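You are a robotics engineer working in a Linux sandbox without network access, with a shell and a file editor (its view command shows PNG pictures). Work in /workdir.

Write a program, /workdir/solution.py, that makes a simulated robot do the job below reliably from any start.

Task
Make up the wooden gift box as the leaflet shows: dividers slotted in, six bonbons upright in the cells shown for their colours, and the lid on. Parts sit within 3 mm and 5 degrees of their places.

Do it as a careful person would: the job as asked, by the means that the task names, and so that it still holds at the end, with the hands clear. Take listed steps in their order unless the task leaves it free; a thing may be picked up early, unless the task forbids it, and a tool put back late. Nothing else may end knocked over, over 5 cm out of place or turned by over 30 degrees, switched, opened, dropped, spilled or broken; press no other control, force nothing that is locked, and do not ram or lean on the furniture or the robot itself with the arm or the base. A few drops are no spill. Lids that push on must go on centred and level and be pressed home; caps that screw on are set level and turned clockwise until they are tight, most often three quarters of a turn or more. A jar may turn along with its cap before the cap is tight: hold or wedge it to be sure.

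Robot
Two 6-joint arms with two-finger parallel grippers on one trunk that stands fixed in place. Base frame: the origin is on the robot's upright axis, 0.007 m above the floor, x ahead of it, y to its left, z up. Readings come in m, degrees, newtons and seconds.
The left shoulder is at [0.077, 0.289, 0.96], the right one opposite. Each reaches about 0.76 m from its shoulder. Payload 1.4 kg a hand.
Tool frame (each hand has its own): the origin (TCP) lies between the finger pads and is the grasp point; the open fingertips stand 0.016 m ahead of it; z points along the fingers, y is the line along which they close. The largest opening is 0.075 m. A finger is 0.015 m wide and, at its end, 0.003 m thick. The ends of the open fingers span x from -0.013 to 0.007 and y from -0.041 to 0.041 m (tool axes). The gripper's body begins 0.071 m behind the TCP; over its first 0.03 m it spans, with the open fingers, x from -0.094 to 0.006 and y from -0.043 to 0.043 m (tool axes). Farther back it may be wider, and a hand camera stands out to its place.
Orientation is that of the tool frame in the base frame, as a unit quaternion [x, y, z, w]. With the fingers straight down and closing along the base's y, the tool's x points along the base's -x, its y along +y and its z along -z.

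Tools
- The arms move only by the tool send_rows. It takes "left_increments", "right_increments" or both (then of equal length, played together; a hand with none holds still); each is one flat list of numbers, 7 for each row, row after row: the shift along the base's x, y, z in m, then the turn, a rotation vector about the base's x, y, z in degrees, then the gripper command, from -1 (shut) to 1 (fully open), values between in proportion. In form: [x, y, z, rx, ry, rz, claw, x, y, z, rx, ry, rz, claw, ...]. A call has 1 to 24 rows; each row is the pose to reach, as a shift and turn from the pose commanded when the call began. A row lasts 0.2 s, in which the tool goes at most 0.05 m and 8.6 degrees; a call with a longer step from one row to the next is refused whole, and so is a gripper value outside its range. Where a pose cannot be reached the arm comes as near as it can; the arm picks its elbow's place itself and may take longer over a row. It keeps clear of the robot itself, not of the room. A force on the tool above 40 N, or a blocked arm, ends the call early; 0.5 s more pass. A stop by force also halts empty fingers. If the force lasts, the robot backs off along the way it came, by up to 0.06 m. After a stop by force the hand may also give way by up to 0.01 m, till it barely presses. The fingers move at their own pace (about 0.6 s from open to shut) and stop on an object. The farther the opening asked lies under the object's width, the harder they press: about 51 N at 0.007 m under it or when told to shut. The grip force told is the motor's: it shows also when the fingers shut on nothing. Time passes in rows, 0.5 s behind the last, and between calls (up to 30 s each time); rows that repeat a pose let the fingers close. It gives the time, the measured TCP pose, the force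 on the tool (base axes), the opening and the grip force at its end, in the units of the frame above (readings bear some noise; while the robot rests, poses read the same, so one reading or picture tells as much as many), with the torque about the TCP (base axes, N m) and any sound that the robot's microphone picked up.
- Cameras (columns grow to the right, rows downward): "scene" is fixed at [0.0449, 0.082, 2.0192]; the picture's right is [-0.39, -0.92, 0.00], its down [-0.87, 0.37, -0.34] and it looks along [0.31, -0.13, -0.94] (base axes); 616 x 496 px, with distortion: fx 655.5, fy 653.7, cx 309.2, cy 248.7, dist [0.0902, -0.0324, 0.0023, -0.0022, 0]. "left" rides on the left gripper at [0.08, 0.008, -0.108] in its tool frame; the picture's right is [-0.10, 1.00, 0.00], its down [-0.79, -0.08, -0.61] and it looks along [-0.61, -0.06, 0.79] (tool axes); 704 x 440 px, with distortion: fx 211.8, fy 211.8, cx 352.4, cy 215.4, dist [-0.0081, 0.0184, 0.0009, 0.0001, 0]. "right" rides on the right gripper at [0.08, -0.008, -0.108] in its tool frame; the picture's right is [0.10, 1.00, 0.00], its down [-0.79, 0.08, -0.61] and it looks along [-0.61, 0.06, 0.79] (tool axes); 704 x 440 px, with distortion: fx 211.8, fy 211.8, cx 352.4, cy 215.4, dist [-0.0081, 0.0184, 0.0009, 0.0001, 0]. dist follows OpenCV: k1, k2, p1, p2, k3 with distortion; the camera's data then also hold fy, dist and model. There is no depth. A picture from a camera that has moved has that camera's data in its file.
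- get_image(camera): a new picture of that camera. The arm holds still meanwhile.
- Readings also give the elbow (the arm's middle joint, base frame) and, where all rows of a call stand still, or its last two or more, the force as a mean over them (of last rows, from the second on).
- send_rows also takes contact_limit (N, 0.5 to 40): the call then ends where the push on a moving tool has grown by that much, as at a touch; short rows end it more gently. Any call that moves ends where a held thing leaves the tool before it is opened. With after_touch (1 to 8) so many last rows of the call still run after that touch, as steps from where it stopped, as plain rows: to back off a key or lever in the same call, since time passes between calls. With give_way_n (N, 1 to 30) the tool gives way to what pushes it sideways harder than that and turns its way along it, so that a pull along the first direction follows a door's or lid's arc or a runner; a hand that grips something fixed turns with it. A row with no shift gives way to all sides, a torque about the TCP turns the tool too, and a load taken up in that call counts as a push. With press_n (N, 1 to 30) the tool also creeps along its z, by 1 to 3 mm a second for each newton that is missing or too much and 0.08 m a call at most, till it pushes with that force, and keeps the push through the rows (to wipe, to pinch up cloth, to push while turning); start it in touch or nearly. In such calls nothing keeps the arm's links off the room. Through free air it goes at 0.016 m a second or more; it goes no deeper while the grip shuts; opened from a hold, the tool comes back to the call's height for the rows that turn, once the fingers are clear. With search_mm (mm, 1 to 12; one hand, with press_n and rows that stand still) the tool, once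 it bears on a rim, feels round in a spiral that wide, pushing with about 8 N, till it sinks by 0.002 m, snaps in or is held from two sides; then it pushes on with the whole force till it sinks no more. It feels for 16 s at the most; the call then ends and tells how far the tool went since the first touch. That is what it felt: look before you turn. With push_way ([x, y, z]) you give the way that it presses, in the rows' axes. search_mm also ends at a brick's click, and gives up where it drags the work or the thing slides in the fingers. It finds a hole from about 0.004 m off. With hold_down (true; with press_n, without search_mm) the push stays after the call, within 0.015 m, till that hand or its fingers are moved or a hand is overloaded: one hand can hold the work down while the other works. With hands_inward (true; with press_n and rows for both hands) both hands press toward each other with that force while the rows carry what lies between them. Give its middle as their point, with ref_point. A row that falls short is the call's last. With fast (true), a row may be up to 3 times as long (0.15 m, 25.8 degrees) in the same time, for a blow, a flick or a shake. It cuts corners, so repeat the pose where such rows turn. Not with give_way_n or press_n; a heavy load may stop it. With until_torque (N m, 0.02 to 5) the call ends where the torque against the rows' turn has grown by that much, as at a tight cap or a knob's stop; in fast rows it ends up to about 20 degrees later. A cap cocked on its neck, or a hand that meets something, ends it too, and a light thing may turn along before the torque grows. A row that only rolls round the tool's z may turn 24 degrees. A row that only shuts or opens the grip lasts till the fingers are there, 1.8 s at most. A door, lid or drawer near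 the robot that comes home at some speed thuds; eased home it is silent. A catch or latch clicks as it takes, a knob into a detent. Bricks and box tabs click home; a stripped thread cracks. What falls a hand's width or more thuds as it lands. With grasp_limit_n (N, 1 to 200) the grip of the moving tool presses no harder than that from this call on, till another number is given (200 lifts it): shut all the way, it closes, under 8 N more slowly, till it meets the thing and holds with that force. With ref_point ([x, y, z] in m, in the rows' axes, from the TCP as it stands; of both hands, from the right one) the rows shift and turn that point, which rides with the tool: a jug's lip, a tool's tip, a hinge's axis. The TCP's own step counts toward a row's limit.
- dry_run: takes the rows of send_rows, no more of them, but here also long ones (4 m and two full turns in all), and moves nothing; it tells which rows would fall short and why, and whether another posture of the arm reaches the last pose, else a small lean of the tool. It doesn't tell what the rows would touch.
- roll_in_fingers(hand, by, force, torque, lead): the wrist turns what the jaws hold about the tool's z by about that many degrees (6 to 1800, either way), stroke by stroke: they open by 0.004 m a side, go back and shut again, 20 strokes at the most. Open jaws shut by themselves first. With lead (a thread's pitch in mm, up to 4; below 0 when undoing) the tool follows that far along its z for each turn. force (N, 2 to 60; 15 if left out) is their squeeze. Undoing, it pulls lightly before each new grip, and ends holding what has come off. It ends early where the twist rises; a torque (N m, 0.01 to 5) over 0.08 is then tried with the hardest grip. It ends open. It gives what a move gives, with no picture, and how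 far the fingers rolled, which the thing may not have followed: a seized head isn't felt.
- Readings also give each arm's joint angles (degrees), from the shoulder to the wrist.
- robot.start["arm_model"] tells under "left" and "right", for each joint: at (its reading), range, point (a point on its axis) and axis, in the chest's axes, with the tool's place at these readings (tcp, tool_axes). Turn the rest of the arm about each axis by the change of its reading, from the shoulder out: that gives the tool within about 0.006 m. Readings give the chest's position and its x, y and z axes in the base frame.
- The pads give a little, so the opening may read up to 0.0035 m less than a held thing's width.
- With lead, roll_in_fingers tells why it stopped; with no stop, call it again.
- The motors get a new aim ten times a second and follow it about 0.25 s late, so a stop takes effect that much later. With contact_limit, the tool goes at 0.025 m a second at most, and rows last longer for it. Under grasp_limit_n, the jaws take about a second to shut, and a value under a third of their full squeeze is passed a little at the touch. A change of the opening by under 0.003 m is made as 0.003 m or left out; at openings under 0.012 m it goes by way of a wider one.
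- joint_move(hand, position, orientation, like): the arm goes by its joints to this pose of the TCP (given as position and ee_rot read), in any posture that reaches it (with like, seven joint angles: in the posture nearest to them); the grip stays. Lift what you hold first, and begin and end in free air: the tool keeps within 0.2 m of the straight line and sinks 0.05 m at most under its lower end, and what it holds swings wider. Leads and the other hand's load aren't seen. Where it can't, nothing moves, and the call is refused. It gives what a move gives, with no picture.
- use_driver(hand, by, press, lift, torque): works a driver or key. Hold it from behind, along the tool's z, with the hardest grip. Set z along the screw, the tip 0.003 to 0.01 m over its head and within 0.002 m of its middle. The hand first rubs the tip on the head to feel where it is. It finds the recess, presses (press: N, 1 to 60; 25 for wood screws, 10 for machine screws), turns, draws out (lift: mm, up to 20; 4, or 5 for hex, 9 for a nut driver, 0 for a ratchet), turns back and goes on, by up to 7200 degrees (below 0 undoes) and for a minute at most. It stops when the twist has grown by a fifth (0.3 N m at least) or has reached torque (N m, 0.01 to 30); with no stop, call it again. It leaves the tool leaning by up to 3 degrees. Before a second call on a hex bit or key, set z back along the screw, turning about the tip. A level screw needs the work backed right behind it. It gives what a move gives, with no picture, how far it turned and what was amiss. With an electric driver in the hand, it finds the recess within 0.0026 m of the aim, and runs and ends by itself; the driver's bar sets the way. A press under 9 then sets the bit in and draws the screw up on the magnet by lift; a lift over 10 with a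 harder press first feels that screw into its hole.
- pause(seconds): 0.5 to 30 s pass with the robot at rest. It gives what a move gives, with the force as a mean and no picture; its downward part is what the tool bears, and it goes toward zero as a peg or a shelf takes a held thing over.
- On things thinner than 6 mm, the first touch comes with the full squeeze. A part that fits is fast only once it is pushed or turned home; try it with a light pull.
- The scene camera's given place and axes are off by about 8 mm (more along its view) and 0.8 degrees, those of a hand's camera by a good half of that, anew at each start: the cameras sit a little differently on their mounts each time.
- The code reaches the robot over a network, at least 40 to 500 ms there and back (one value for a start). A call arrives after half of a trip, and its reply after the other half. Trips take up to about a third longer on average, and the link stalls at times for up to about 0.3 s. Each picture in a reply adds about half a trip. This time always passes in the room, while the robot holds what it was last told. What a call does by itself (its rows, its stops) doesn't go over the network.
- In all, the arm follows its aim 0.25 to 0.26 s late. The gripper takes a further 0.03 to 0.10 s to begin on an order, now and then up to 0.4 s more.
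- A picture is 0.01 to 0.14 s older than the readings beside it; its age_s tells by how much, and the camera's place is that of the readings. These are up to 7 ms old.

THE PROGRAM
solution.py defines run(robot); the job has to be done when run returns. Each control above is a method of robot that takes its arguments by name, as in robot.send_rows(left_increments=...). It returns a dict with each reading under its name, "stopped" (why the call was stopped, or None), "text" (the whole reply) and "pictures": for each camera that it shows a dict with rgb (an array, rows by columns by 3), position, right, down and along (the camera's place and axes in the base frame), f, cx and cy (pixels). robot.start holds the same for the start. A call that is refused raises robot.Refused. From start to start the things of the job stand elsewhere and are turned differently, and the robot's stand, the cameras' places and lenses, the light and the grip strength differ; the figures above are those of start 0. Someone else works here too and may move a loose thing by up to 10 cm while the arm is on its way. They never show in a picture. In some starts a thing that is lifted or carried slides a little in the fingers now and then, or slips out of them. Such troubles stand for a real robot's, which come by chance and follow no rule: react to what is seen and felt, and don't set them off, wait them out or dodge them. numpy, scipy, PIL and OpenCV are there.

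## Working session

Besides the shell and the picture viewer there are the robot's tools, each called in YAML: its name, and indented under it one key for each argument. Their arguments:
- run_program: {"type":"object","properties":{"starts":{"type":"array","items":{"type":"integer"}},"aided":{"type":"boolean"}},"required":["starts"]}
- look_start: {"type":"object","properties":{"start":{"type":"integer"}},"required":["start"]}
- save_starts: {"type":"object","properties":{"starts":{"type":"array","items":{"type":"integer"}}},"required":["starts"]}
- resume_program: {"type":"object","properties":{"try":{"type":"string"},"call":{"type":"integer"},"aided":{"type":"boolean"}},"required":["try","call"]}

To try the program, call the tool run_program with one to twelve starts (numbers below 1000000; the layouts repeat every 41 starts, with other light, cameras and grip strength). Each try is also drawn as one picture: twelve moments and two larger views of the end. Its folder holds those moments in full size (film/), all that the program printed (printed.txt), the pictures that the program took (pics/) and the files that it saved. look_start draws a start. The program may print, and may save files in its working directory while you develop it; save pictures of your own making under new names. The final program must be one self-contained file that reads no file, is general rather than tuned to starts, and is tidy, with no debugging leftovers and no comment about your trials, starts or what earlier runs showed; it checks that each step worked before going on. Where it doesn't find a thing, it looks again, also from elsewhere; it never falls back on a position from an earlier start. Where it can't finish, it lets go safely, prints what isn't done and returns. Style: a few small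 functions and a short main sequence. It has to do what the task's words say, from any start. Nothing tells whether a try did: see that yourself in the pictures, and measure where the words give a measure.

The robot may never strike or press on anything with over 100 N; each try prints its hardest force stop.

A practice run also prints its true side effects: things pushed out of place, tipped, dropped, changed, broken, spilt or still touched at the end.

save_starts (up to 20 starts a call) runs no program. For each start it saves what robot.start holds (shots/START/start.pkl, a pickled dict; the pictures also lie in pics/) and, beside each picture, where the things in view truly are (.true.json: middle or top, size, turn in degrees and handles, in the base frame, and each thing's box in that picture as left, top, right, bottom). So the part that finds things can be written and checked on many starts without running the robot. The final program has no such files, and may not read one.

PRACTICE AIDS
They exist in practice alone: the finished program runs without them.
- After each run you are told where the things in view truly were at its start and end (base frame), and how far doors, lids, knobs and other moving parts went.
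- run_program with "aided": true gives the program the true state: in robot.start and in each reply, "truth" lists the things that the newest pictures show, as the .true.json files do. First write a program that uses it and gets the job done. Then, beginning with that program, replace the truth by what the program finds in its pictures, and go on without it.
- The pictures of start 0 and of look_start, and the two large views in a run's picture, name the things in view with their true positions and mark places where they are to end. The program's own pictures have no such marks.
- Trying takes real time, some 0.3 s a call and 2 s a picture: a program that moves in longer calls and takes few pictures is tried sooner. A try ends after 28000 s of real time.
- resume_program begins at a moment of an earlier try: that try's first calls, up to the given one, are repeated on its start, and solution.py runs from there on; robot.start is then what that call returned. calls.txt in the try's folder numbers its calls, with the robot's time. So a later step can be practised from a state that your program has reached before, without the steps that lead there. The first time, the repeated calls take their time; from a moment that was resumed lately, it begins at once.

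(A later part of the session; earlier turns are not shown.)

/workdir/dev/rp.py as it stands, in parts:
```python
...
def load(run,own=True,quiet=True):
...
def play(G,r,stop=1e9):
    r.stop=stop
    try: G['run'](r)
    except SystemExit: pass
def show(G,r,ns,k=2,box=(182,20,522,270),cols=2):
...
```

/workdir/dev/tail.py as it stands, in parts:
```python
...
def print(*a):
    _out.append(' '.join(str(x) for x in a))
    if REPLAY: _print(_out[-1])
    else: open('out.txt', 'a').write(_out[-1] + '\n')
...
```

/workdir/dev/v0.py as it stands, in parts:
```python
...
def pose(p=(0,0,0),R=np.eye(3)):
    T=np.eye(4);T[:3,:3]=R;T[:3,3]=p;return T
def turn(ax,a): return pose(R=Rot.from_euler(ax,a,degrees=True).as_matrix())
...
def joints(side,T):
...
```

run_program:
  starts: [5,20]
  aided: true

```text
start 5: the program ran to its end; ended at 343 s after 189 calls; force stops 0; side effects: gift short is still touched; picture: runs/011_start5/film.png
truly, at the start (base frame, m): wooden gift box middle [0.311, 0.053, 0.766], turned -44.0 degrees; long divider middle [0.338, 0.277, 0.767], turned -18.0 degrees; short divider middle [0.326, 0.239, 0.767], turned -18.0 degrees; short divider middle [0.313, 0.201, 0.767], turned -18.0 degrees; brown bonbon middle [0.31, -0.164, 0.763], turned 97.0 degrees; purple bonbon middle [0.368, -0.157, 0.763], turned 97.0 degrees; green bonbon middle [0.375, -0.214, 0.763], turned 97.0 degrees; orange bonbon middle [0.425, -0.149, 0.763], turned 97.0 degrees; pink bonbon middle [0.432, -0.207, 0.763], turned 97.0 degrees; white bonbon middle [0.49, -0.199, 0.763], turned 97.0 degrees; gift box lid middle [0.493, 0.142, 0.76], turned 110.0 degrees; yellow bonbon middle [0.317, -0.221, 0.763], turned 97.0 degrees; slat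 rack middle [0.326, 0.239, 0.755], turned -108.0 degrees; bonbon dish middle [0.4, -0.182, 0.75], turned -83.0 degrees; blue bonbon middle [0.483, -0.142, 0.763], turned 97.0 degrees
truly, at the end (base frame, m): wooden gift box middle [0.333, 0.076, 0.766], turned -51.0 degrees; long divider middle [0.332, 0.076, 0.76], turned -51.0 degrees; short divider middle [0.346, 0.059, 0.76], turned -141.0 degrees; short divider middle [0.32, 0.092, 0.784], turned -141.0 degrees; brown bonbon middle [0.31, -0.164, 0.763], turned 97.0 degrees; purple bonbon middle [0.368, -0.157, 0.763], turned 97.0 degrees; green bonbon middle [0.375, -0.214, 0.763], turned 97.0 degrees; orange bonbon middle [0.425, -0.149, 0.763], turned 97.0 degrees; pink bonbon middle [0.432, -0.207, 0.763], turned 97.0 degrees; white bonbon middle [0.49, -0.199, 0.763], turned 97.0 degrees; gift box lid middle [0.493, 0.142, 0.76], turned 110.0 degrees; slat rack middle [0.326, 0.239, 0.755], turned -108.0 degrees; yellow bonbon middle [0.317, -0.221, 0.763], turned 97.0 degrees; bonbon dish middle [0.4, -0.182, 0.75], turned -83.0 degrees; blue bonbon middle [0.483, -0.142, 0.763], turned 97.0 degrees; gift box leaflet middle [0.73, 0.018, 0.879], turned -93.0 degrees
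long divider [-0.7 -0.4 -0.5 -0.3 -0.2 -0.1] 0.8301886792452831
short divider [ 0.4 -0.7  0.6 -0.7  0.   0.1] 0.75
ine 799, in steer
    raise Trouble(f"the hand does not come into line with the {goal.name}")
<run_path>.Trouble: the hand does not come into line with the box

END calls 189 pics 53 t 342.4 cpu 18

start 20: the program ran to its end; ended at 422 s after 296 calls; force stops 0; side effects: bonbon matcha is still touched; picture: runs/011_start20/film.png
truly, at the start (base frame, m): wooden gift box middle [0.475, 0.004, 0.756], turned 104.0 degrees; long divider middle [0.372, 0.235, 0.757], turned -3.0 degrees; short divider middle [0.37, 0.195, 0.757], turned -3.0 degrees; short divider middle [0.368, 0.155, 0.757], turned -3.0 degrees; brown bonbon middle [0.289, -0.163, 0.753], turned 98.0 degrees; purple bonbon middle [0.347, -0.155, 0.753], turned 98.0 degrees; green bonbon middle [0.355, -0.212, 0.753], turned 98.0 degrees; orange bonbon middle [0.404, -0.147, 0.753], turned 98.0 degrees; pink bonbon middle [0.412, -0.204, 0.753], turned 98.0 degrees; white bonbon middle [0.47, -0.196, 0.753], turned 98.0 degrees; gift box lid middle [0.512, 0.187, 0.75], turned -100.0 degrees; yellow bonbon middle [0.297, -0.22, 0.753], turned 98.0 degrees; bonbon dish middle [0.379, -0.18, 0.74], turned -82.0 degrees; blue bonbon middle [0.461, -0.139, 0.753], turned 98.0 degrees; slat rack middle [0.37, 0.195, 0.745], turned -93.0 degrees
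truly, at the end (base frame, m): wooden gift box middle [0.457, 0.004, 0.756], turned 101.0 degrees; long divider middle [0.457, 0.005, 0.75], turned -79.0 degrees; short divider middle [0.461, -0.017, 0.75], turned 11.0 degrees; short divider middle [0.453, 0.027, 0.75], turned 11.0 degrees; brown bonbon middle [0.289, -0.163, 0.753], turned 98.0 degrees; purple bonbon middle [0.347, -0.155, 0.753], turned 98.0 degrees; green bonbon middle [0.42, 0.041, 0.782], turned 110.0 degrees; orange bonbon middle [0.404, -0.147, 0.753], turned 98.0 degrees; pink bonbon middle [0.412, -0.204, 0.753], turned 98.0 degrees; white bonbon middle [0.47, -0.196, 0.753], turned 98.0 degrees; gift box lid middle [0.512, 0.187, 0.75], turned -100.0 degrees; slat rack middle [0.37, 0.195, 0.745], turned -93.0 degrees; blue bonbon middle [0.461, -0.139, 0.753], turned 98.0 degrees; bonbon dish middle [0.379, -0.18, 0.74], turned -82.0 degrees; yellow bonbon middle [0.297, -0.22, 0.753], turned 98.0 degrees; gift box leaflet middle [0.738, 0.072, 0.869], turned -87.0 degrees
long divider [-0.  -0.1 -0.1  1.2 -0.2  0. ] 0.8584905660377359
short divider [-0.6 -0.  -0.3  1.5 -0.5  0. ] 0.75
short divider [-1.2  0.4  0.2  2.4 -0.2  0.1] 0.7426470588235294
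ine 799, in steer
    raise Trouble(f"the hand does not come into line with the {goal.name}")
<run_path>.Trouble: the hand does not come into line with the box

END calls 296 pics 77 t 421.8 cpu 22
```

```bash
cd /workdir; dev/o 011_start5; dev/o 011_start20
```

```text
 SURVEY #22 table 737.7 [array([0.6, 1.3, -0.0 , -0.5, 1.6, -0.5]), array([1.2, 0.7, 0.3, -3.2, -0.5, -3.0])] missing []
 PLACE [314.1 55.3 740.3 0.0 0.0 136.2] -> None
 PICK #22 long divider left at [339.2 281.3 749.9] tilt 20 yaw -17 to yaw -44
 #29 long divider [1.6 -1.8 19.8 0.7 -0.5 0.2] q 0.94 F [-1 0 0] z 13.9
 #34 long divider [0.8 -0.0 0.1 -0.9 -0.1 -0.2] q 0.88 F [0 0 0] z 14.0
 #39 [1.0 1.0 49.1 -0.3 -0.3 -0.2] true [0.7 0.7 49.0] tilt 0 q 0.99 0.74 slid [-0.5 -0.2 0.0 -0.9 -0.4 -0.4] F [0 1 1] w 2.0
 #43 [0.7 -0.7 41.7 -0.3 -3.9 -0.0] true [0.7 -0.7 42.0] tilt 4 q 0.99 0.76 slid [-0.6 -0.3 0.1 -1.1 -0.3 -0.4] F [0 0 0] w 2.0
 #48 [0.6 0.6 42.6 0.6 -3.9 0.1] true [0.0 -0.0 43.] tilt 4 q 0.99 0.78 slid [-0.6 -0.2 0.1 -0.8 -0.3 -0.4] F [1 -1 -1] w 2.0
 #53 [1.0 -0.9 32.8 -1.3 -3.6 -0.5] true [0.7 -0.7 33.0] tilt 4 q 0.99 0.66 slid [-1.2 -0.2 0.2 -2.2 0.2 -0.4] F [0 -1 1] w 2.0
 #55 [-3.6 -0.4 30.7 -0.3 2.1 -0.1] true [-0.7 -0.7 30.0] tilt 2 q 0.98 0.73 slid [-4.2 -0.2 1.0 -2.1 2.8 -0.5] F [-1 1 0] w 2.0
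 #57 [-3.0 0.3 11.4 -0.9 1.8 0.1] true [0.0 -0.0 11.] tilt 3 q 0.99 0.62 slid [-4.5 -0.1 0.6 -2.8 3.9 -0.2] F [0 0 0] w 2.0
 #59 [-2.3 -0.1 -0.5 0.9 -0.5 -0.2] true [0.7 -0.7 0.0] tilt 2 q 0.99 0.29 slid [-4.9 -0.5 0.2 -1.7 3.6 -0.5] F [-2 2 10] w 2.0
long divider [-0.7 -0.4 -0.5 -0.3 -0.2 -0.1] 0.8301886792452831
 INSPECT #62 long divider None true [0.7 0.7 0.0] tilt 0
 PICK #62 short divider left at [327.5 243.1 749.9] tilt 20 yaw -17 to yaw -133
 #69 short divider [1.2 -1.0 19.8 0.9 -0.4 0.4] q 0.95 F [1 0 0] z 13.9
 #74 short divider [1.2 -0.3 0.3 -0.9 -0.0 -0.2] q 0.85 F [-1 -1 1] z 13.9
 #79 short divider [-0.6 0.4 -0.1 0.1 0.1 0.4] q 0.77 F [1 -1 0] z 14.2
 #85 [-0.8 0.4 49.8 0.6 -0.1 0.5] true [-1.0 0.4 50.0] tilt 1 q 1.00 0.74 slid [0.9 -0.2 0.4 -0.6 -0.4 -0.7] F [0 1 0] w 2.0
 #90 [3.2 1.4 43.0 0.5 -5.9 -0.2] true [1.8 1.8 43.0] tilt 6 q 0.97 0.77 slid [1.0 -0.1 0.3 -0.2 -0.3 -0.5] F [0 1 -1] w 2.0
 #95 [2.1 0.2 42.6 -0.2 -6.2 -0.1] true [1.1 1.1 43.0] tilt 6 q 0.97 0.82 slid [1.0 -0.1 0.2 -0.2 -0.4 -0.6] F [0 0 0] w 2.0
 #97 [0.1 -1.7 27.5 0.1 -0.5 -2.0] true [-0.7 -2.4 28.0] tilt 0 q 0.97 0.80 slid [1.3 -0.1 0.1 -0.1 -0.6 -0.6] F [1 0 1] w 2.0
 #100 [-0.0 0.4 21.3 0.1 0.3 0.2] true [-0.6 0.5 22.0] tilt 1 q 0.96 0.72 slid [1.1 -0.1 -0.0 -0.1 -0.3 -0.6] F [0 1 1] w 2.0
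 #102 [0.8 -1.3 8.9 -2.3 0.2 -0.2] true [0.1 -0.3 9.0] tilt 1 q 0.96 0.55 slid [1.1 -0.9 0.1 -2.4 -0.6 -0.6] F [0 1 0] w 2.0
 #104 [-0.1 -1.4 -0.5 -1.0 -0.7 -0.1] true [0.1 -0.3 0.0] tilt 1 q 0.93 0.31 slid [0.6 -0.8 -0.2 -2.6 -1.0 -0.7] F [1 -1 9] w 2.0
short divider [0.4 -0.7 0.6 -0.7 0.0 0.1] 0.75
 INSPECT #107 short divider None true [0.1 -0.3 0.0] tilt 0
 PICK #107 short divider left at [315.8 204.8 749.9] tilt 20 yaw -17 to yaw -132
 #115 short divider [1.2 -0.7 19.7 0.9 -0.3 0.4] q 0.93 F [1 0 0] z 14.4
 #118 short divider [0.4 0.2 0.7 -0.8 -0.1 0.2] q 0.81 F [-1 0 1] z 13.7
 #124 [-1.9 0.1 49.5 -0.3 0.2 0.4] true [-2.2 1.0 51.0] tilt 0 q 0.99 0.87 slid [-1.1 -0.1 -1.1 -0.1 0.4 -0.5] F [0 1 0] w 2.0
 #129 [3.2 -1.0 41.7 -0.3 -6.0 -0.2] true [2.0 -0.5 43.0] tilt 6 q 0.95 0.81 slid [-1.0 -0.1 -1.3 -0.1 0.4 -0.5] F [1 -1 -1] w 2.0
 #134 [2.6 1.5 43.7 0.2 -5.9 0.2] true [0.7 2.4 45.0] tilt 6 q 0.94 0.89 slid [-0.9 -0.1 -1.5 -0.1 0.5 -0.4] F [-2 1 0] w 2.0
 #139 [3.3 -0.4 41.6 0.2 -6.1 -0.2] true [1.4 0.2 43.0] tilt 6 q 0.95 0.84 slid [-0.8 -0.1 -1.7 -0.0 0.6 -0.4] F [0 -1 -1] w 2.0
 #144 [1.5 -2.6 41.4 -0.4 -5.8 0.0] true [-0.8 -1.8 43.0] tilt 6 q 0.96 0.85 slid [-0.7 -0.1 -1.9 -0.0 0.6 -0.4] F [1 -1 0] w 2.0
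 #147 [1.9 -0.3 42.1 0.0 -5.9 -0.0] true [-0.1 0.3 44.0] tilt 6 q 0.94 0.86 slid [-0.6 -0.1 -2.1 -0.0 0.7 -0.4] F [1 0 0] w 2.0
 #149 [2.9 2.2 30.9 0.1 -3.3 2.0] true [-0.3 2.4 32.0] tilt 1 q 0.95 0.86 slid [1.3 -0.1 -1.6 0.0 -1.9 -0.2] F [0 1 0] w 2.0
 #154 [2.9 -0.1 19.4 -0.2 -0.2 0.6] true [0.0 -0.4 21.0] tilt 2 q 0.96 0.73 slid [1.3 -0.1 -1.7 -0.1 -2.0 -0.2] F [2 -1 0] w 2.0
 #156 [2.3 -0.1 20.5 0.0 0.1 -0.3] true [0.0 -0.4 22.0] tilt 2 q 0.95 0.72 slid [1.3 -0.1 -1.7 -0.1 -2.0 -0.2] F [1 0 -1] w 2.0
 #161 [2.4 1.0 21.6 -0.0 0.1 0.8] true [0.4 1.0 23.0] tilt 2 q 0.96 0.73 slid [1.4 -0.2 -1.8 -0.3 -2.1 -0.2] F [-1 1 1] w 2.0
 #166 [2.6 -1.0 20.1 0.1 -0.3 0.4] true [0.8 -0.4 22.0] tilt 2 q 0.94 0.69 slid [1.5 -0.2 -1.9 -0.3 -2.2 -0.2] F [-1 0 0] w 2.0
 #170 [2.6 0.6 21.7 0.2 -0.2 0.7] true [-0.3 0.9 24.0] tilt 2 q 0.97 0.73 slid [1.6 -0.2 -2.0 -0.2 -2.2 -0.2] F [0 0 1] w 2.0
 #174 [2.7 0.2 20.8 0.0 -0.0 0.9] true [-0.3 0.9 23.0] tilt 2 q 0.95 0.77 slid [1.6 -0.2 -2.0 -0.2 -2.2 -0.2] F [0 -1 0] w 2.0
 #179 [2.7 0.3 21.1 0.0 0.1 0.7] true [0.1 0.9 23.0] tilt 3 q 0.97 0.77 slid [1.7 -0.2 -2.1 -0.1 -2.2 -0.2] F [-2 0 1] w 2.0
 #183 [2.7 0.1 20.8 -0.3 0.1 1.0] true [-0.2 0.2 23.0] tilt 3 q 0.96 0.74 slid [1.7 -0.1 -2.1 -0.2 -2.2 -0.1] F [-1 0 1] w 2.0
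 #187 [2.7 0.4 20.1 -0.1 0.0 0.4] true [-0.6 0.8 22.0] tilt 3 q 0.96 0.72 slid [1.7 -0.2 -2.0 -0.3 -2.3 -0.2] F [0 0 -1] w 2.0
 #189 [2.7 0.7 21.5 0.0 -0.0 0.8] true [0.0 1.6 24.0] tilt 3 q 0.96 0.78 slid [1.7 -0.2 -2.0 -0.1 -2.3 -0.2] F [1 0 0] w 2.0
<run_path>.Trouble: the hand does not come into line with the box
END calls 189 pics 53 t 342.4 cpu 18
 SURVEY #22 table 728.9 [array([0.3, 1.0 , 0.1, -0.2, -1.3, 0.7]), array([-0.1, 0.7, 0.2, 0.5, -1.5, 1.9])] missing []
 PLACE [472.8 0.8 728.8 0.0 0.0 103.4] -> None
 PICK #22 long divider left at [371.1 232.3 741.4] tilt 20 yaw -4 to yaw -77
 #30 long divider [1.5 -0.3 20.1 0.4 -0.5 0.2] q 0.78 F [0 -1 -1] z 13.6
 #35 long divider [2.3 0.0 0.7 -0.6 -0.0 -0.1] q 0.83 F [-1 0 0] z 13.4
 #40 long divider [1.6 -0.1 0.6 -0.1 -0.3 0.1] q 0.81 F [-1 0 0] z 13.5
 #42 long divider [0.0 0.6 0.1 -0.1 0.0 0.2] q 0.82 F [-1 0 1] z 13.4
 #48 [-2.5 0.5 48.9 0.3 0.1 0.8] true [-2.9 0.7 49.0] tilt 1 q 1.00 0.84 slid [0.5 -0.2 0.1 -0.5 -0.6 -0.2] F [-2 2 1] w 2.0
 #51 [3.2 -1.7 42.0 0.0 -3.6 -0.7] true [1.7 -1.5 43.0] tilt 3 q 0.98 0.80 slid [0.5 -0.3 -0.0 -0.4 -0.5 -0.3] F [2 0 0] w 2.0
 #56 [0.5 0.2 43.6 -0.1 -4.3 -0.1] true [-0.7 1.2 44.0] tilt 4 q 0.98 0.82 slid [0.5 -0.3 0.0 -0.5 -0.5 -0.3] F [-1 0 0] w 2.0
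 #61 [1.3 1.3 35.5 -0.2 -2.8 0.5] true [1.4 1.7 36.0] tilt 4 q 0.99 0.80 slid [-1.0 -0.3 0.3 -0.7 0.8 -0.4] F [-2 1 1] w 2.0
 #63 [-0.5 -0.0 28.2 -0.6 -0.7 -0.2] true [0.0 0.0 29.] tilt 1 q 0.98 0.74 slid [-0.7 -0.4 0.3 -0.9 0.5 -0.4] F [-3 2 0] w 2.0
 #65 [-0.6 -0.4 12.4 -1.2 0.6 0.1] true [-1.0 0.2 13.0] tilt 0 q 0.99 0.62 slid [-0.6 -0.4 0.2 -1.9 0.6 0.0] F [0 0 2] w 2.0
 #67 [-0.0 0.1 -0.1 -0.1 0.4 0.5] true [0.0 0.0 0.] tilt 2 q 0.99 0.47 slid [-0.5 -0.3 0.3 -2.1 0.7 0.3] F [-2 2 3] w 2.0
long divider [-0.0 -0.1 -0.1 1.2 -0.2 0.0] 0.8584905660377359
 INSPECT #70 long divider None true [0.0 0.0 0.] tilt 0
 PICK #70 short divider left at [368.5 192.4 741.4] tilt 20 yaw -4 to yaw 13
 #78 short divider [1.2 -0.7 20.3 1.3 -0.5 0.2] q 0.87 F [-1 0 -1] z 13.8
 #82 short divider [-0.6 -1.4 0.2 -1.1 0.0 -0.3] q 0.78 F [0 0 -1] z 14.0
 #86 short divider [0.7 1.1 0.6 -0.0 -0.0 -0.1] q 0.80 F [-1 1 1] z 13.7
 #91 short divider [1.0 -1.6 0.2 0.6 -0.3 0.2] q 0.72 F [-1 -1 1] z 13.9
 #96 short divider [0.6 -0.8 0.6 -1.0 -0.1 -0.2] q 0.79 F [0 -1 0] z 13.7
 #101 [0.4 -0.8 50.1 -0.8 0.1 -0.5] true [-0.5 -0.4 50.0] tilt 1 q 0.97 0.82 slid [-0.5 0.0 0.2 -0.4 -0.5 0.0] F [-2 2 -1] w 2.0
 #106 [3.2 -2.0 45.4 -0.6 -6.1 0.0] true [2.2 -2.1 45.0] tilt 5 q 0.94 0.86 slid [-0.6 0.1 0.1 -0.6 -0.4 0.1] F [-3 3 0] w 2.0
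 #111 [2.2 1.2 40.7 0.3 -6.1 0.1] true [1.0 1.3 40.0] tilt 5 q 0.95 0.79 slid [-0.6 -0.0 0.3 -0.7 -0.4 0.1] F [1 0 0] w 2.0
 #115 [2.2 -0.0 42.2 0.0 -6.1 -0.0] true [0.7 0.4 41.0] tilt 5 q 0.95 0.83 slid [-0.6 0.0 0.3 -0.6 -0.4 0.1] F [-1 0 0] w 2.0
 #117 [0.8 -1.5 33.0 -0.6 -0.5 1.5] true [0.1 -1.3 32.0] tilt 0 q 0.94 0.77 slid [0.4 0.0 0.9 -0.9 -0.4 0.2] F [0 0 0] w 2.0
 #122 [0.2 2.1 16.7 0.7 -0.8 0.7] true [-0.7 3.0 16.0] tilt 2 q 0.93 0.57 slid [-0.2 -0.1 0.6 -0.7 -1.6 0.0] F [2 -2 0] w 2.0
 #127 [2.2 2.2 18.5 0.6 -2.0 0.9] true [-0.9 2.0 17.0] tilt 3 q 0.92 0.68 slid [1.8 -0.1 1.4 -0.7 -4.0 0.1] F [2 -3 0] w 2.0
 #130 [1.9 -0.1 21.4 -0.1 -0.0 0.5] true [0.1 -0.2 20.0] tilt 4 q 0.94 0.59 slid [1.5 0.0 1.3 -0.6 -4.0 0.2] F [-2 1 0] w 2.0
 #135 [-0.2 1.8 18.5 1.1 2.5 1.0] true [-0.2 2.0 18.0] tilt 5 q 0.95 0.62 slid [-0.5 -0.0 0.9 -0.8 -1.7 0.1] F [2 -1 -1] w 2.0
 #140 [-1.6 1.1 22.9 -1.1 1.8 0.3] true [0.0 1.0 22.] tilt 2 q 0.92 0.68 slid [-2.0 -0.0 0.6 -0.5 0.4 -0.2] F [1 0 0] w 2.0
 #145 [1.2 0.1 21.7 0.1 -1.9 0.0] true [1.0 0.8 20.0] tilt 0 q 0.94 0.72 slid [-0.3 -0.0 1.2 -0.4 -1.4 -0.1] F [1 -1 0] w 2.0
 #150 [-0.0 -0.5 20.9 -0.1 0.8 0.7] true [1.2 -1.1 20.0] tilt 2 q 0.94 0.67 slid [-1.1 0.0 1.0 -0.6 -0.6 -0.1] F [0 0 -1] w 2.0
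 #155 [0.3 0.2 22.0 -0.0 -0.9 -0.3] true [-0.1 -0.0 21.0] tilt 1 q 0.93 0.68 slid [-0.6 0.0 1.2 -0.4 -1.4 -0.1] F [0 0 1] w 2.0
 #157 [0.2 0.3 9.5 0.2 -0.0 -0.2] true [-0.1 -0.0 8.0] tilt 2 q 0.94 0.45 slid [-0.6 -0.0 1.3 -0.7 -1.3 -0.1] F [-3 2 0] w 2.0
 #159 [0.0 0.5 2.8 -0.7 -0.1 -0.1] true [-0.1 -0.0 1.0] tilt 1 q 0.94 0.39 slid [-0.5 -0.3 1.5 -1.5 -1.2 -0.3] F [2 -2 8] w 2.0
short divider [-0.6 -0.0 -0.3 1.5 -0.5 0.0] 0.75
 INSPECT #162 short divider None true [-0.1 -0.0 0.0] tilt 0
 PICK #162 short divider left at [366.0 152.5 741.4] tilt 20 yaw -4 to yaw 8
 #169 short divider [0.3 0.2 20.6 0.6 -0.4 -0.5] q 0.73 F [1 0 -1] z 13.8
 #174 short divider [0.1 -0.3 0.4 -0.4 0.1 -0.0] q 0.79 F [0 0 -1] z 14.0
 #179 [0.7 1.2 50.4 -0.6 -0.2 -0.2] true [0.2 1.0 50.0] tilt 1 q 0.98 0.84 slid [0.3 -0.0 0.2 -0.2 -0.7 -0.1] F [-2 2 0] w 2.0
 #184 [1.3 0.5 40.7 0.2 -5.8 -0.3] true [0.1 0.0 41.0] tilt 5 q 0.98 0.83 slid [0.4 -0.1 0.2 -0.3 -0.7 -0.2] F [2 -2 1] w 2.0
 #189 [3.4 -1.2 44.5 -0.1 -6.2 -0.0] true [1.9 -1.3 44.0] tilt 5 q 0.96 0.83 slid [0.3 -0.1 0.1 -0.4 -0.6 -0.2] F [-2 2 0] w 2.0
 #194 [2.2 -1.1 41.7 0.1 -6.0 0.0] true [0.9 -1.1 42.0] tilt 5 q 0.97 0.80 slid [0.3 -0.1 0.1 -0.2 -0.5 -0.2] F [-1 0 -1] w 2.0
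 #199 [1.8 -0.9 43.6 -0.0 -6.2 0.0] true [0.9 -1.1 44.0] tilt 6 q 0.98 0.84 slid [0.3 -0.1 0.1 -0.2 -0.5 -0.2] F [0 1 0] w 2.0
 #204 [1.8 0.7 41.7 0.1 -5.8 -0.1] true [1.1 -0.1 42.0] tilt 5 q 0.99 0.83 slid [0.4 -0.0 0.0 -0.2 -0.6 -0.1] F [2 0 0] w 2.0
 #206 [1.3 -1.5 30.7 -0.1 -1.6 -1.3] true [-0.7 -0.8 31.0] tilt 0 q 0.96 0.79 slid [1.0 -0.1 0.3 -0.2 -1.4 -0.2] F [-2 1 0] w 2.0
 #211 [1.2 0.2 19.6 -0.1 -0.3 0.1] true [-0.5 0.2 19.0] tilt 2 q 0.95 0.73 slid [1.5 -0.1 0.4 -0.3 -2.2 -0.0] F [1 -2 1] w 2.0
 #214 [-0.4 0.6 20.8 0.2 2.2 -0.4] true [0.1 1.1 21.0] tilt 2 q 0.95 0.71 slid [-0.4 -0.1 -0.1 -0.2 0.1 -0.3] F [-2 1 -1] w 2.0
 #219 [0.6 -0.2 21.7 -0.3 -0.1 0.4] true [0.5 -0.0 22.0] tilt 0 q 0.93 0.75 slid [-0.3 -0.2 -0.2 -0.2 0.3 -0.3] F [0 0 0] w 2.0
 #221 [0.2 -1.1 10.8 -0.5 -0.5 0.7] true [0.5 -0.0 11.0] tilt 0 q 0.94 0.48 slid [-0.6 -0.3 -0.5 -0.4 -0.1 -0.3] F [0 1 1] w 2.0
 #223 [-0.2 -0.0 -0.5 -0.5 -0.3 -0.1] true [0.6 1.0 0.0] tilt 0 q 0.93 0.29 slid [-0.6 -0.4 -0.5 -1.0 -0.2 -0.4] F [-3 1 4] w 2.0
short divider [-1.2 0.4 0.2 2.4 -0.2 0.1] 0.7426470588235294
 INSPECT #226 short divider None true [0.6 1.0 0.0] tilt 0
 PICK #226 green bonbon right at [349.9 -214.9 737.0] tilt 20 yaw -2 to yaw 9
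 #235 green bonbon [-2.2 -0.5 21.6 0.0 -0.0 0.2] q 1.00 F [2 -1 -1] z 7.6
 #240 green bonbon [-0.7 0.4 1.1 -0.3 -0.3 -0.0] q 1.00 F [1 -1 0] z 6.8
 #245 green bonbon [-0.5 1.1 0.4 0.1 0.0 0.0] q 1.00 F [0 0 0] z 6.4
 #247 green bonbon [-0.4 0.7 0.4 0.1 0.0 -0.1] q 1.00 F [1 -1 -1] z 6.4
 #252 [0.5 -0.4 48.7 -0.4 -0.1 0.5] true [-2.9 0.1 50.5] tilt 4 q 0.98 0.93 slid [3.1 0.1 -2.6 -0.1 3.8 0.1] F [-2 -2 -1] w 27.5
 #257 [1.2 1.3 28.2 0.3 -0.8 0.0] true [-2.6 2.1 30.5] tilt 4 q 0.98 0.95 slid [4.1 0.1 -3.3 -0.1 3.2 0.1] F [0 0 0] w 27.5
 #259 [-0.1 1.5 27.3 0.0 -0.8 0.1] true [-4.7 1.4 30.5] tilt 3 q 0.98 0.98 slid [5.2 0.2 -3.8 -0.1 2.3 0.1] F [-1 0 -1] w 27.5
 #261 [1.2 0.1 28.0 -0.2 -0.8 -0.1] true [-3.9 0.3 31.5] tilt 2 q 0.98 0.98 slid [6.1 0.2 -4.4 -0.1 1.4 0.1] F [-1 0 0] w 27.5
 #266 [-0.1 -0.6 25.4 0.3 0.2 0.0] true [-6.0 -0.4 29.5] tilt 1 q 0.99 0.95 slid [6.6 0.3 -4.7 -0.1 1.0 0.1] F [2 1 -1] w 27.5
 #271 [1.0 -1.1 28.9 -0.0 -0.4 -0.1] true [-5.0 -0.6 33.5] tilt 1 q 0.98 0.98 slid [6.9 0.3 -4.8 -0.1 0.6 0.1] F [0 0 0] w 27.5
 #276 [-0.0 -0.6 26.8 -0.1 0.2 -0.0] true [-6.0 -0.4 31.5] tilt 0 q 0.99 0.95 slid [7.1 0.3 -5.0 -0.1 0.5 0.1] F [1 0 0] w 27.5
 #281 [2.1 2.6 30.6 0.4 -0.3 -0.7] true [-3.7 2.9 34.5] tilt 1 q 0.99 0.95 slid [7.0 0.3 -4.8 -0.1 0.4 0.1] F [-1 -2 0] w 27.5
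 #286 [1.1 -0.6 27.3 -0.1 0.1 -0.3] true [-5.2 0.1 31.5] tilt 0 q 0.99 0.98 slid [7.1 0.3 -4.9 -0.1 0.4 0.1] F [-1 -1 -1] w 27.5
 #291 [0.3 -1.0 26.4 0.1 0.0 -0.3] true [-5.4 -0.9 30.5] tilt 0 q 1.00 1.00 slid [7.1 0.3 -5.0 -0.1 0.4 0.1] F [-2 -2 0] w 27.5
 #296 [-0.3 -1.6 23.7 -0.3 0.3 -0.8] true [-6.8 -1.0 28.5] tilt 0 q 0.98 1.00 slid [7.1 0.4 -5.0 -0.1 0.3 0.1] F [3 1 -1] w 27.5
<run_path>.Trouble: the hand does not come into line with the box
END calls 296 pics 77 t 421.8 cpu 22
```

```bash
cd /workdir && cat > dev/t21.py <<'E'
from u import *
import v0
np.set_printoptions(precision=2,suppress=True,linewidth=200)
def hist(run,c):
    start,log=pickle.load(open(glob.glob(f'runs/*{run}')[0]+'/log.pkl','rb'))
    rd=lambda d,s:pose(np.array(d[s+'_position']),Rotation.from_quat(d[s+'_ee_rot']).as_matrix())
    C=rd(start,c);H=[]
    for i,(n,kw,o) in enumerate(log):
        if c+'_increments' in kw:
            r=np.reshape(kw[c+'_increments'],(-1,7));C=pose(C[:3,3]+r[-1,:3],turn(*r[-1,3:6])[:3,:3]@C[:3,:3])
            H.append((i+1,len(r),o['t'],v0.joints(c,C)[0],v0.joints(c,rd(o,c))[0],r[-1,:3]*1e3,(rd(o,c)-C)[:3,3]*1e3))
    return H
if __name__=='__main__':
  H=hist('011_start20','right')
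  for a,b in zip(H,H[1:]):
    if b[0]>261: print(b[0],b[1],'%.1f'%(b[2]-a[2]),'dq',b[3]-a[3],'lag',b[4]-b[3],b[5].round(1),b[6].round(1))
E
python3 dev/t21.py
```

```text
262 3 1.7 dq [-0.2   0.31 -0.76  1.01  0.69  0.08] lag [ 0.14 -0.29  0.56 -0.72 -0.47 -0.23] [-0.7 -0.3  0.2] [0.5 0.5 0.3]
263 3 1.3 dq [-0.05  0.35 -0.92  0.83  0.11  0.07] lag [ 0.17 -0.14  0.02 -0.09 -0.45 -0.25] [0.7 0.5 0.9] [0.3 0.7 1.2]
264 3 1.2 dq [-0.03 -0.16  0.55 -0.64 -0.02  0.02] lag [ 0.2  -0.08 -0.31  0.42 -0.6  -0.35] [ 0.2 -0.2 -0.9] [0.2 0.4 1.9]
265 3 1.3 dq [-0.03 -0.05  0.32 -0.5   0.16  0.11] lag [-0.07  0.09 -0.25  0.37  0.09 -0.06] [ 0.2  0.4 -0.8] [-0.  -0.5  0.2]
267 3 1.6 dq [ 0.19 -0.11 -0.4   0.53 -0.36 -0.09] lag [ 0.16  0.16  0.06 -0.09 -0.05 -0.19] [-0.1  0.8  2.5] [-1.2  0.8 -1.5]
268 3 1.2 dq [-0.23 -0.06 -0.32  0.47  0.14  0.13] lag [ 0.14  0.22  0.17 -0.54 -0.12 -0.29] [ 1.2 -1.2  1.7] [-0.1  1.3 -2.2]
269 3 1.3 dq [ 0.02 -0.06 -0.11  0.44  0.08  0.1 ] lag [ 0.19  0.1   0.14 -0.34 -0.24 -0.37] [-1.  -0.5  0.7] [-0.5  1.2 -1.2]
270 3 1.3 dq [-0.06  0.11  0.04 -0.2   0.12  0.09] lag [ 0.15  0.11 -0.23  0.07 -0.35 -0.47] [ 0.4  0.1 -1. ] [0.3 1.1 0.2]
272 3 1.5 dq [ 0.06  0.32 -0.44  0.41  0.24 -0.08] lag [ 0.    0.05 -0.29  0.02 -0.14 -0.17] [-0.9  0.9 -0.9] [1.3 0.9 1. ]
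273 3 1.3 dq [ 0.15  0.06  0.06  0.05 -0.22 -0.3 ] lag [-0.1  -0.12  0.13 -0.07  0.05  0.18] [-1.   0.2 -0.8] [ 0.5 -0.7  0.5]
274 3 1.3 dq [ 0.1   0.17 -0.42  0.1  -0.18 -0.35] lag [-0.14  0.15 -0.57  0.29  0.12  0.27] [0.8 1.6 0.5] [1.8 0.4 1.3]
275 3 1.2 dq [ 0.03 -0.27  0.69 -0.36 -0.07 -0.09] lag [-0.1   0.34 -0.6   0.4   0.31  0.35] [-1.3 -1.1 -0.9] [ 0.6  0.4 -0.2]
277 3 1.6 dq [ 0.07 -0.2   0.11 -0.07 -0.05 -0.05] lag [-0.22  0.55 -0.94  0.53  0.4   0.45] [-0.2  0.5  1.2] [ 1.7  0.3 -0.4]
278 3 1.3 dq [ 0.12 -0.21  0.34 -0.12 -0.09 -0.1 ] lag [ 0.04  0.42 -0.16  0.14 -0.1   0.01] [-1.2  0.   0.2] [-0.7 -0.5 -2.9]
279 3 1.3 dq [-0.26  0.13 -0.79  0.39  0.5   0.44] lag [ 0.04  0.31 -0.08  0.02 -0.41 -0.28] [2.4 0.8 2.4] [ 0.2 -0.7 -2.2]
280 3 1.2 dq [ 0.    0.11 -0.07  0.12  0.31  0.29] lag [ 0.    0.19 -0.37  0.14 -0.17 -0.37] [-0.9  0.1 -0.7] [1.  0.7 0.1]
282 3 1.6 dq [-0.08 -0.11  0.76 -0.33  0.06  0.77] lag [ 0.15  0.33 -0.35  0.22 -0.34 -0.32] [-1.5 -2.8 -2.6] [-0.1  0.6 -1.2]
283 3 1.3 dq [-0.15 -0.14 -0.02 -0.08  0.17 -0.05] lag [ 0.04  0.38  0.01 -0.04 -0.37 -0.14] [1.1 0.1 1.3] [-0.2 -1.  -3.1]
284 3 1.2 dq [ 0.11 -0.05 -0.35  0.26  0.03 -0.17] lag [ 0.01  0.33 -0.11 -0.06 -0.39 -0.01] [0.  1.6 1.9] [ 0.7 -0.7 -2.1]
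285 3 1.3 dq [ 0.03  0.05  0.12  0.02  0.02 -0.13] lag [ 0.04  0.33 -0.08 -0.11 -0.42  0.17] [-0.9 -0.3 -1. ] [ 0.6 -0.7 -2.3]
287 3 1.5 dq [ 0.1  -0.35  0.51 -0.33  0.09  0.15] lag [ 0.07  0.46 -0.32  0.31 -0.48 -0.14] [-1.2  0.3  0.6] [ 0.  -0.9 -2.4]
288 3 1.3 dq [-0.03 -0.12  0.24 -0.42  0.06  0.31] lag [ 0.01  0.17  0.13  0.16 -0.36 -0.12] [0.6 0.2 0.1] [-0.7 -1.9 -2.2]
289 3 1.3 dq [ 0.06  0.28 -0.45  0.14 -0.11 -0.02] lag [-0.03  0.09 -0.35  0.28 -0.22 -0.2 ] [ 0.7  1.  -0.3] [ 1.  -0.   0.8]
290 3 1.4 dq [ 0.04  0.09  0.48 -0.12 -0.15  0.08] lag [-0.02  0.02  0.29 -0.26 -0.12 -0.24] [-1.7 -1.9 -3. ] [-0.1 -0.7 -1.3]
292 3 1.6 dq [ 0.14 -0.04 -0.33  0.37 -0.04  0.18] lag [-0.05 -0.02  0.35 -0.47 -0.04 -0.18] [-0.5  0.9  1.6] [ 0.3 -0.3 -1.2]
293 3 1.3 dq [ 0.03  0.03 -0.06  0.21 -0.09 -0.07] lag [-0.02 -0.12  0.42 -0.52 -0.06 -0.17] [-0.5 -0.4 -0.1] [ 0.3 -0.  -0.6]
294 3 1.2 dq [-0.03  0.1  -0.06  0.06  0.02 -0.01] lag [ 0.08  0.15 -0.41  0.18 -0.21 -0.22] [ 0.  -0.3 -0.6] [0.8 1.  0.7]
295 3 1.3 dq [-0.1  -0.26  0.82 -0.7   0.15  0.05] lag [ 0.14  0.23  0.21 -0.13 -0.3  -0.27] [-0.5 -1.1 -1.3] [-1.2 -0.5 -2.7]
```

```bash
cd /workdir && cat > dev/t22.py <<'E'
from t21 import *
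for run,c in(('011_start20','right'),('011_start20','left'),('011_start5','left')):
    H=hist(run,c);lag=np.array([h[6] for h in H]);inc=np.array([h[5] for h in H]);n=np.array([h[1] for h in H]);big=norm(inc,axis=1)>8
    print(run,c,len(H),'mean',lag.mean(0),'sd',lag.std(0),'big',lag[big].mean(0),lag[big].std(0),'ac',np.array([np.corrcoef(lag[1:,k],lag[:-1,k])[0,1] for k in range(3)]))
    dn=inc[:,2]<-8;print('   down',lag[dn].mean(0),lag[dn].std(0))
    J=np.array([h[4]-h[3] for h in H]);D=np.diff([h[3] for h in H],axis=0)
    print('   joint lag*sign for big dq',np.array([np.mean((J[1:,k]*np.sign(D[:,k]))[abs(D[:,k])>1.5]) for k in range(6)]),np.array([np.std((J[1:,k]*np.sign(D[:,k]))[abs(D[:,k])>1.5]) for k in range(6)]))
    for a,b in zip(H,H[1:]):
        if norm(b[5])<.01 and c=='right': print('   still',b[0],a[6],b[6])
E
python3 dev/t22.py; grep -n "" runs/007_start30/printed.txt | sed -n '52,66p' | cut -c1-110
```

```text
011_start20 right 59 mean [ 0.25 -0.08 -0.12] sd [0.79 0.76 1.29] big [ 0.04 -0.25  0.41] [0.96 0.88 1.  ] ac [0.11 0.35 0.49]
   down [-0.49  0.07  0.64] [0.87 0.48 0.62]
   joint lag*sign for big dq [-0.02 -0.04 -0.   -0.24 -0.24 -0.31] [0.1  0.21 0.46 0.4  0.13 0.2 ]
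   still 230 [-0.09 -0.37  1.53] [-0.59 -0.97  0.33]
   still 248 [ 0.95 -0.33  0.77] [-0.45 -0.33  0.47]
011_start20 left 160 mean [ 0.21 -0.48 -0.13] sd [0.94 0.75 1.61] big [ 0.51 -0.43  0.67] [0.96 0.68 1.68] ac [0.34 0.46 0.44]
   down [ 0.36 -0.25  1.59] [0.9  0.69 1.27]
   joint lag*sign for big dq [-0.05 -0.22 -0.01 -0.29 -0.25 -0.35] [0.09 0.33 0.68 0.38 0.13 0.17]
011_start5 left 129 mean [-0.82 -0.23 -0.37] sd [0.72 0.91 0.86] big [-0.72  0.02 -0.1 ] [0.86 0.78 0.96] ac [0.39 0.61 0.37]
   down [-1.06  0.05  0.4 ] [0.78 0.86 0.78]
   joint lag*sign for big dq [-0.02 -0.17 -0.12 -0.26 -0.29 -0.29] [0.16 0.21 0.28 0.28 0.15 0.32]
```

```bash
cd /workdir && cat > dev/t23.py <<'E'
from rp import *
G,r=load('011_start5');play(G,r,160);show(G,r,[48,53,55,59,147,154],3,(300,70,376,240),6);a=cv2.imread('tmp/a.png')
G,r=load('011_start20');play(G,r,300);show(G,r,[247,250,296],4,(300,140,414,250),3);b=cv2.imread('tmp/a.png')
cv2.imwrite('tmp/a.png',np.vstack([a,b]))
E
python3 dev/t23.py
```

```text
(no output)
```

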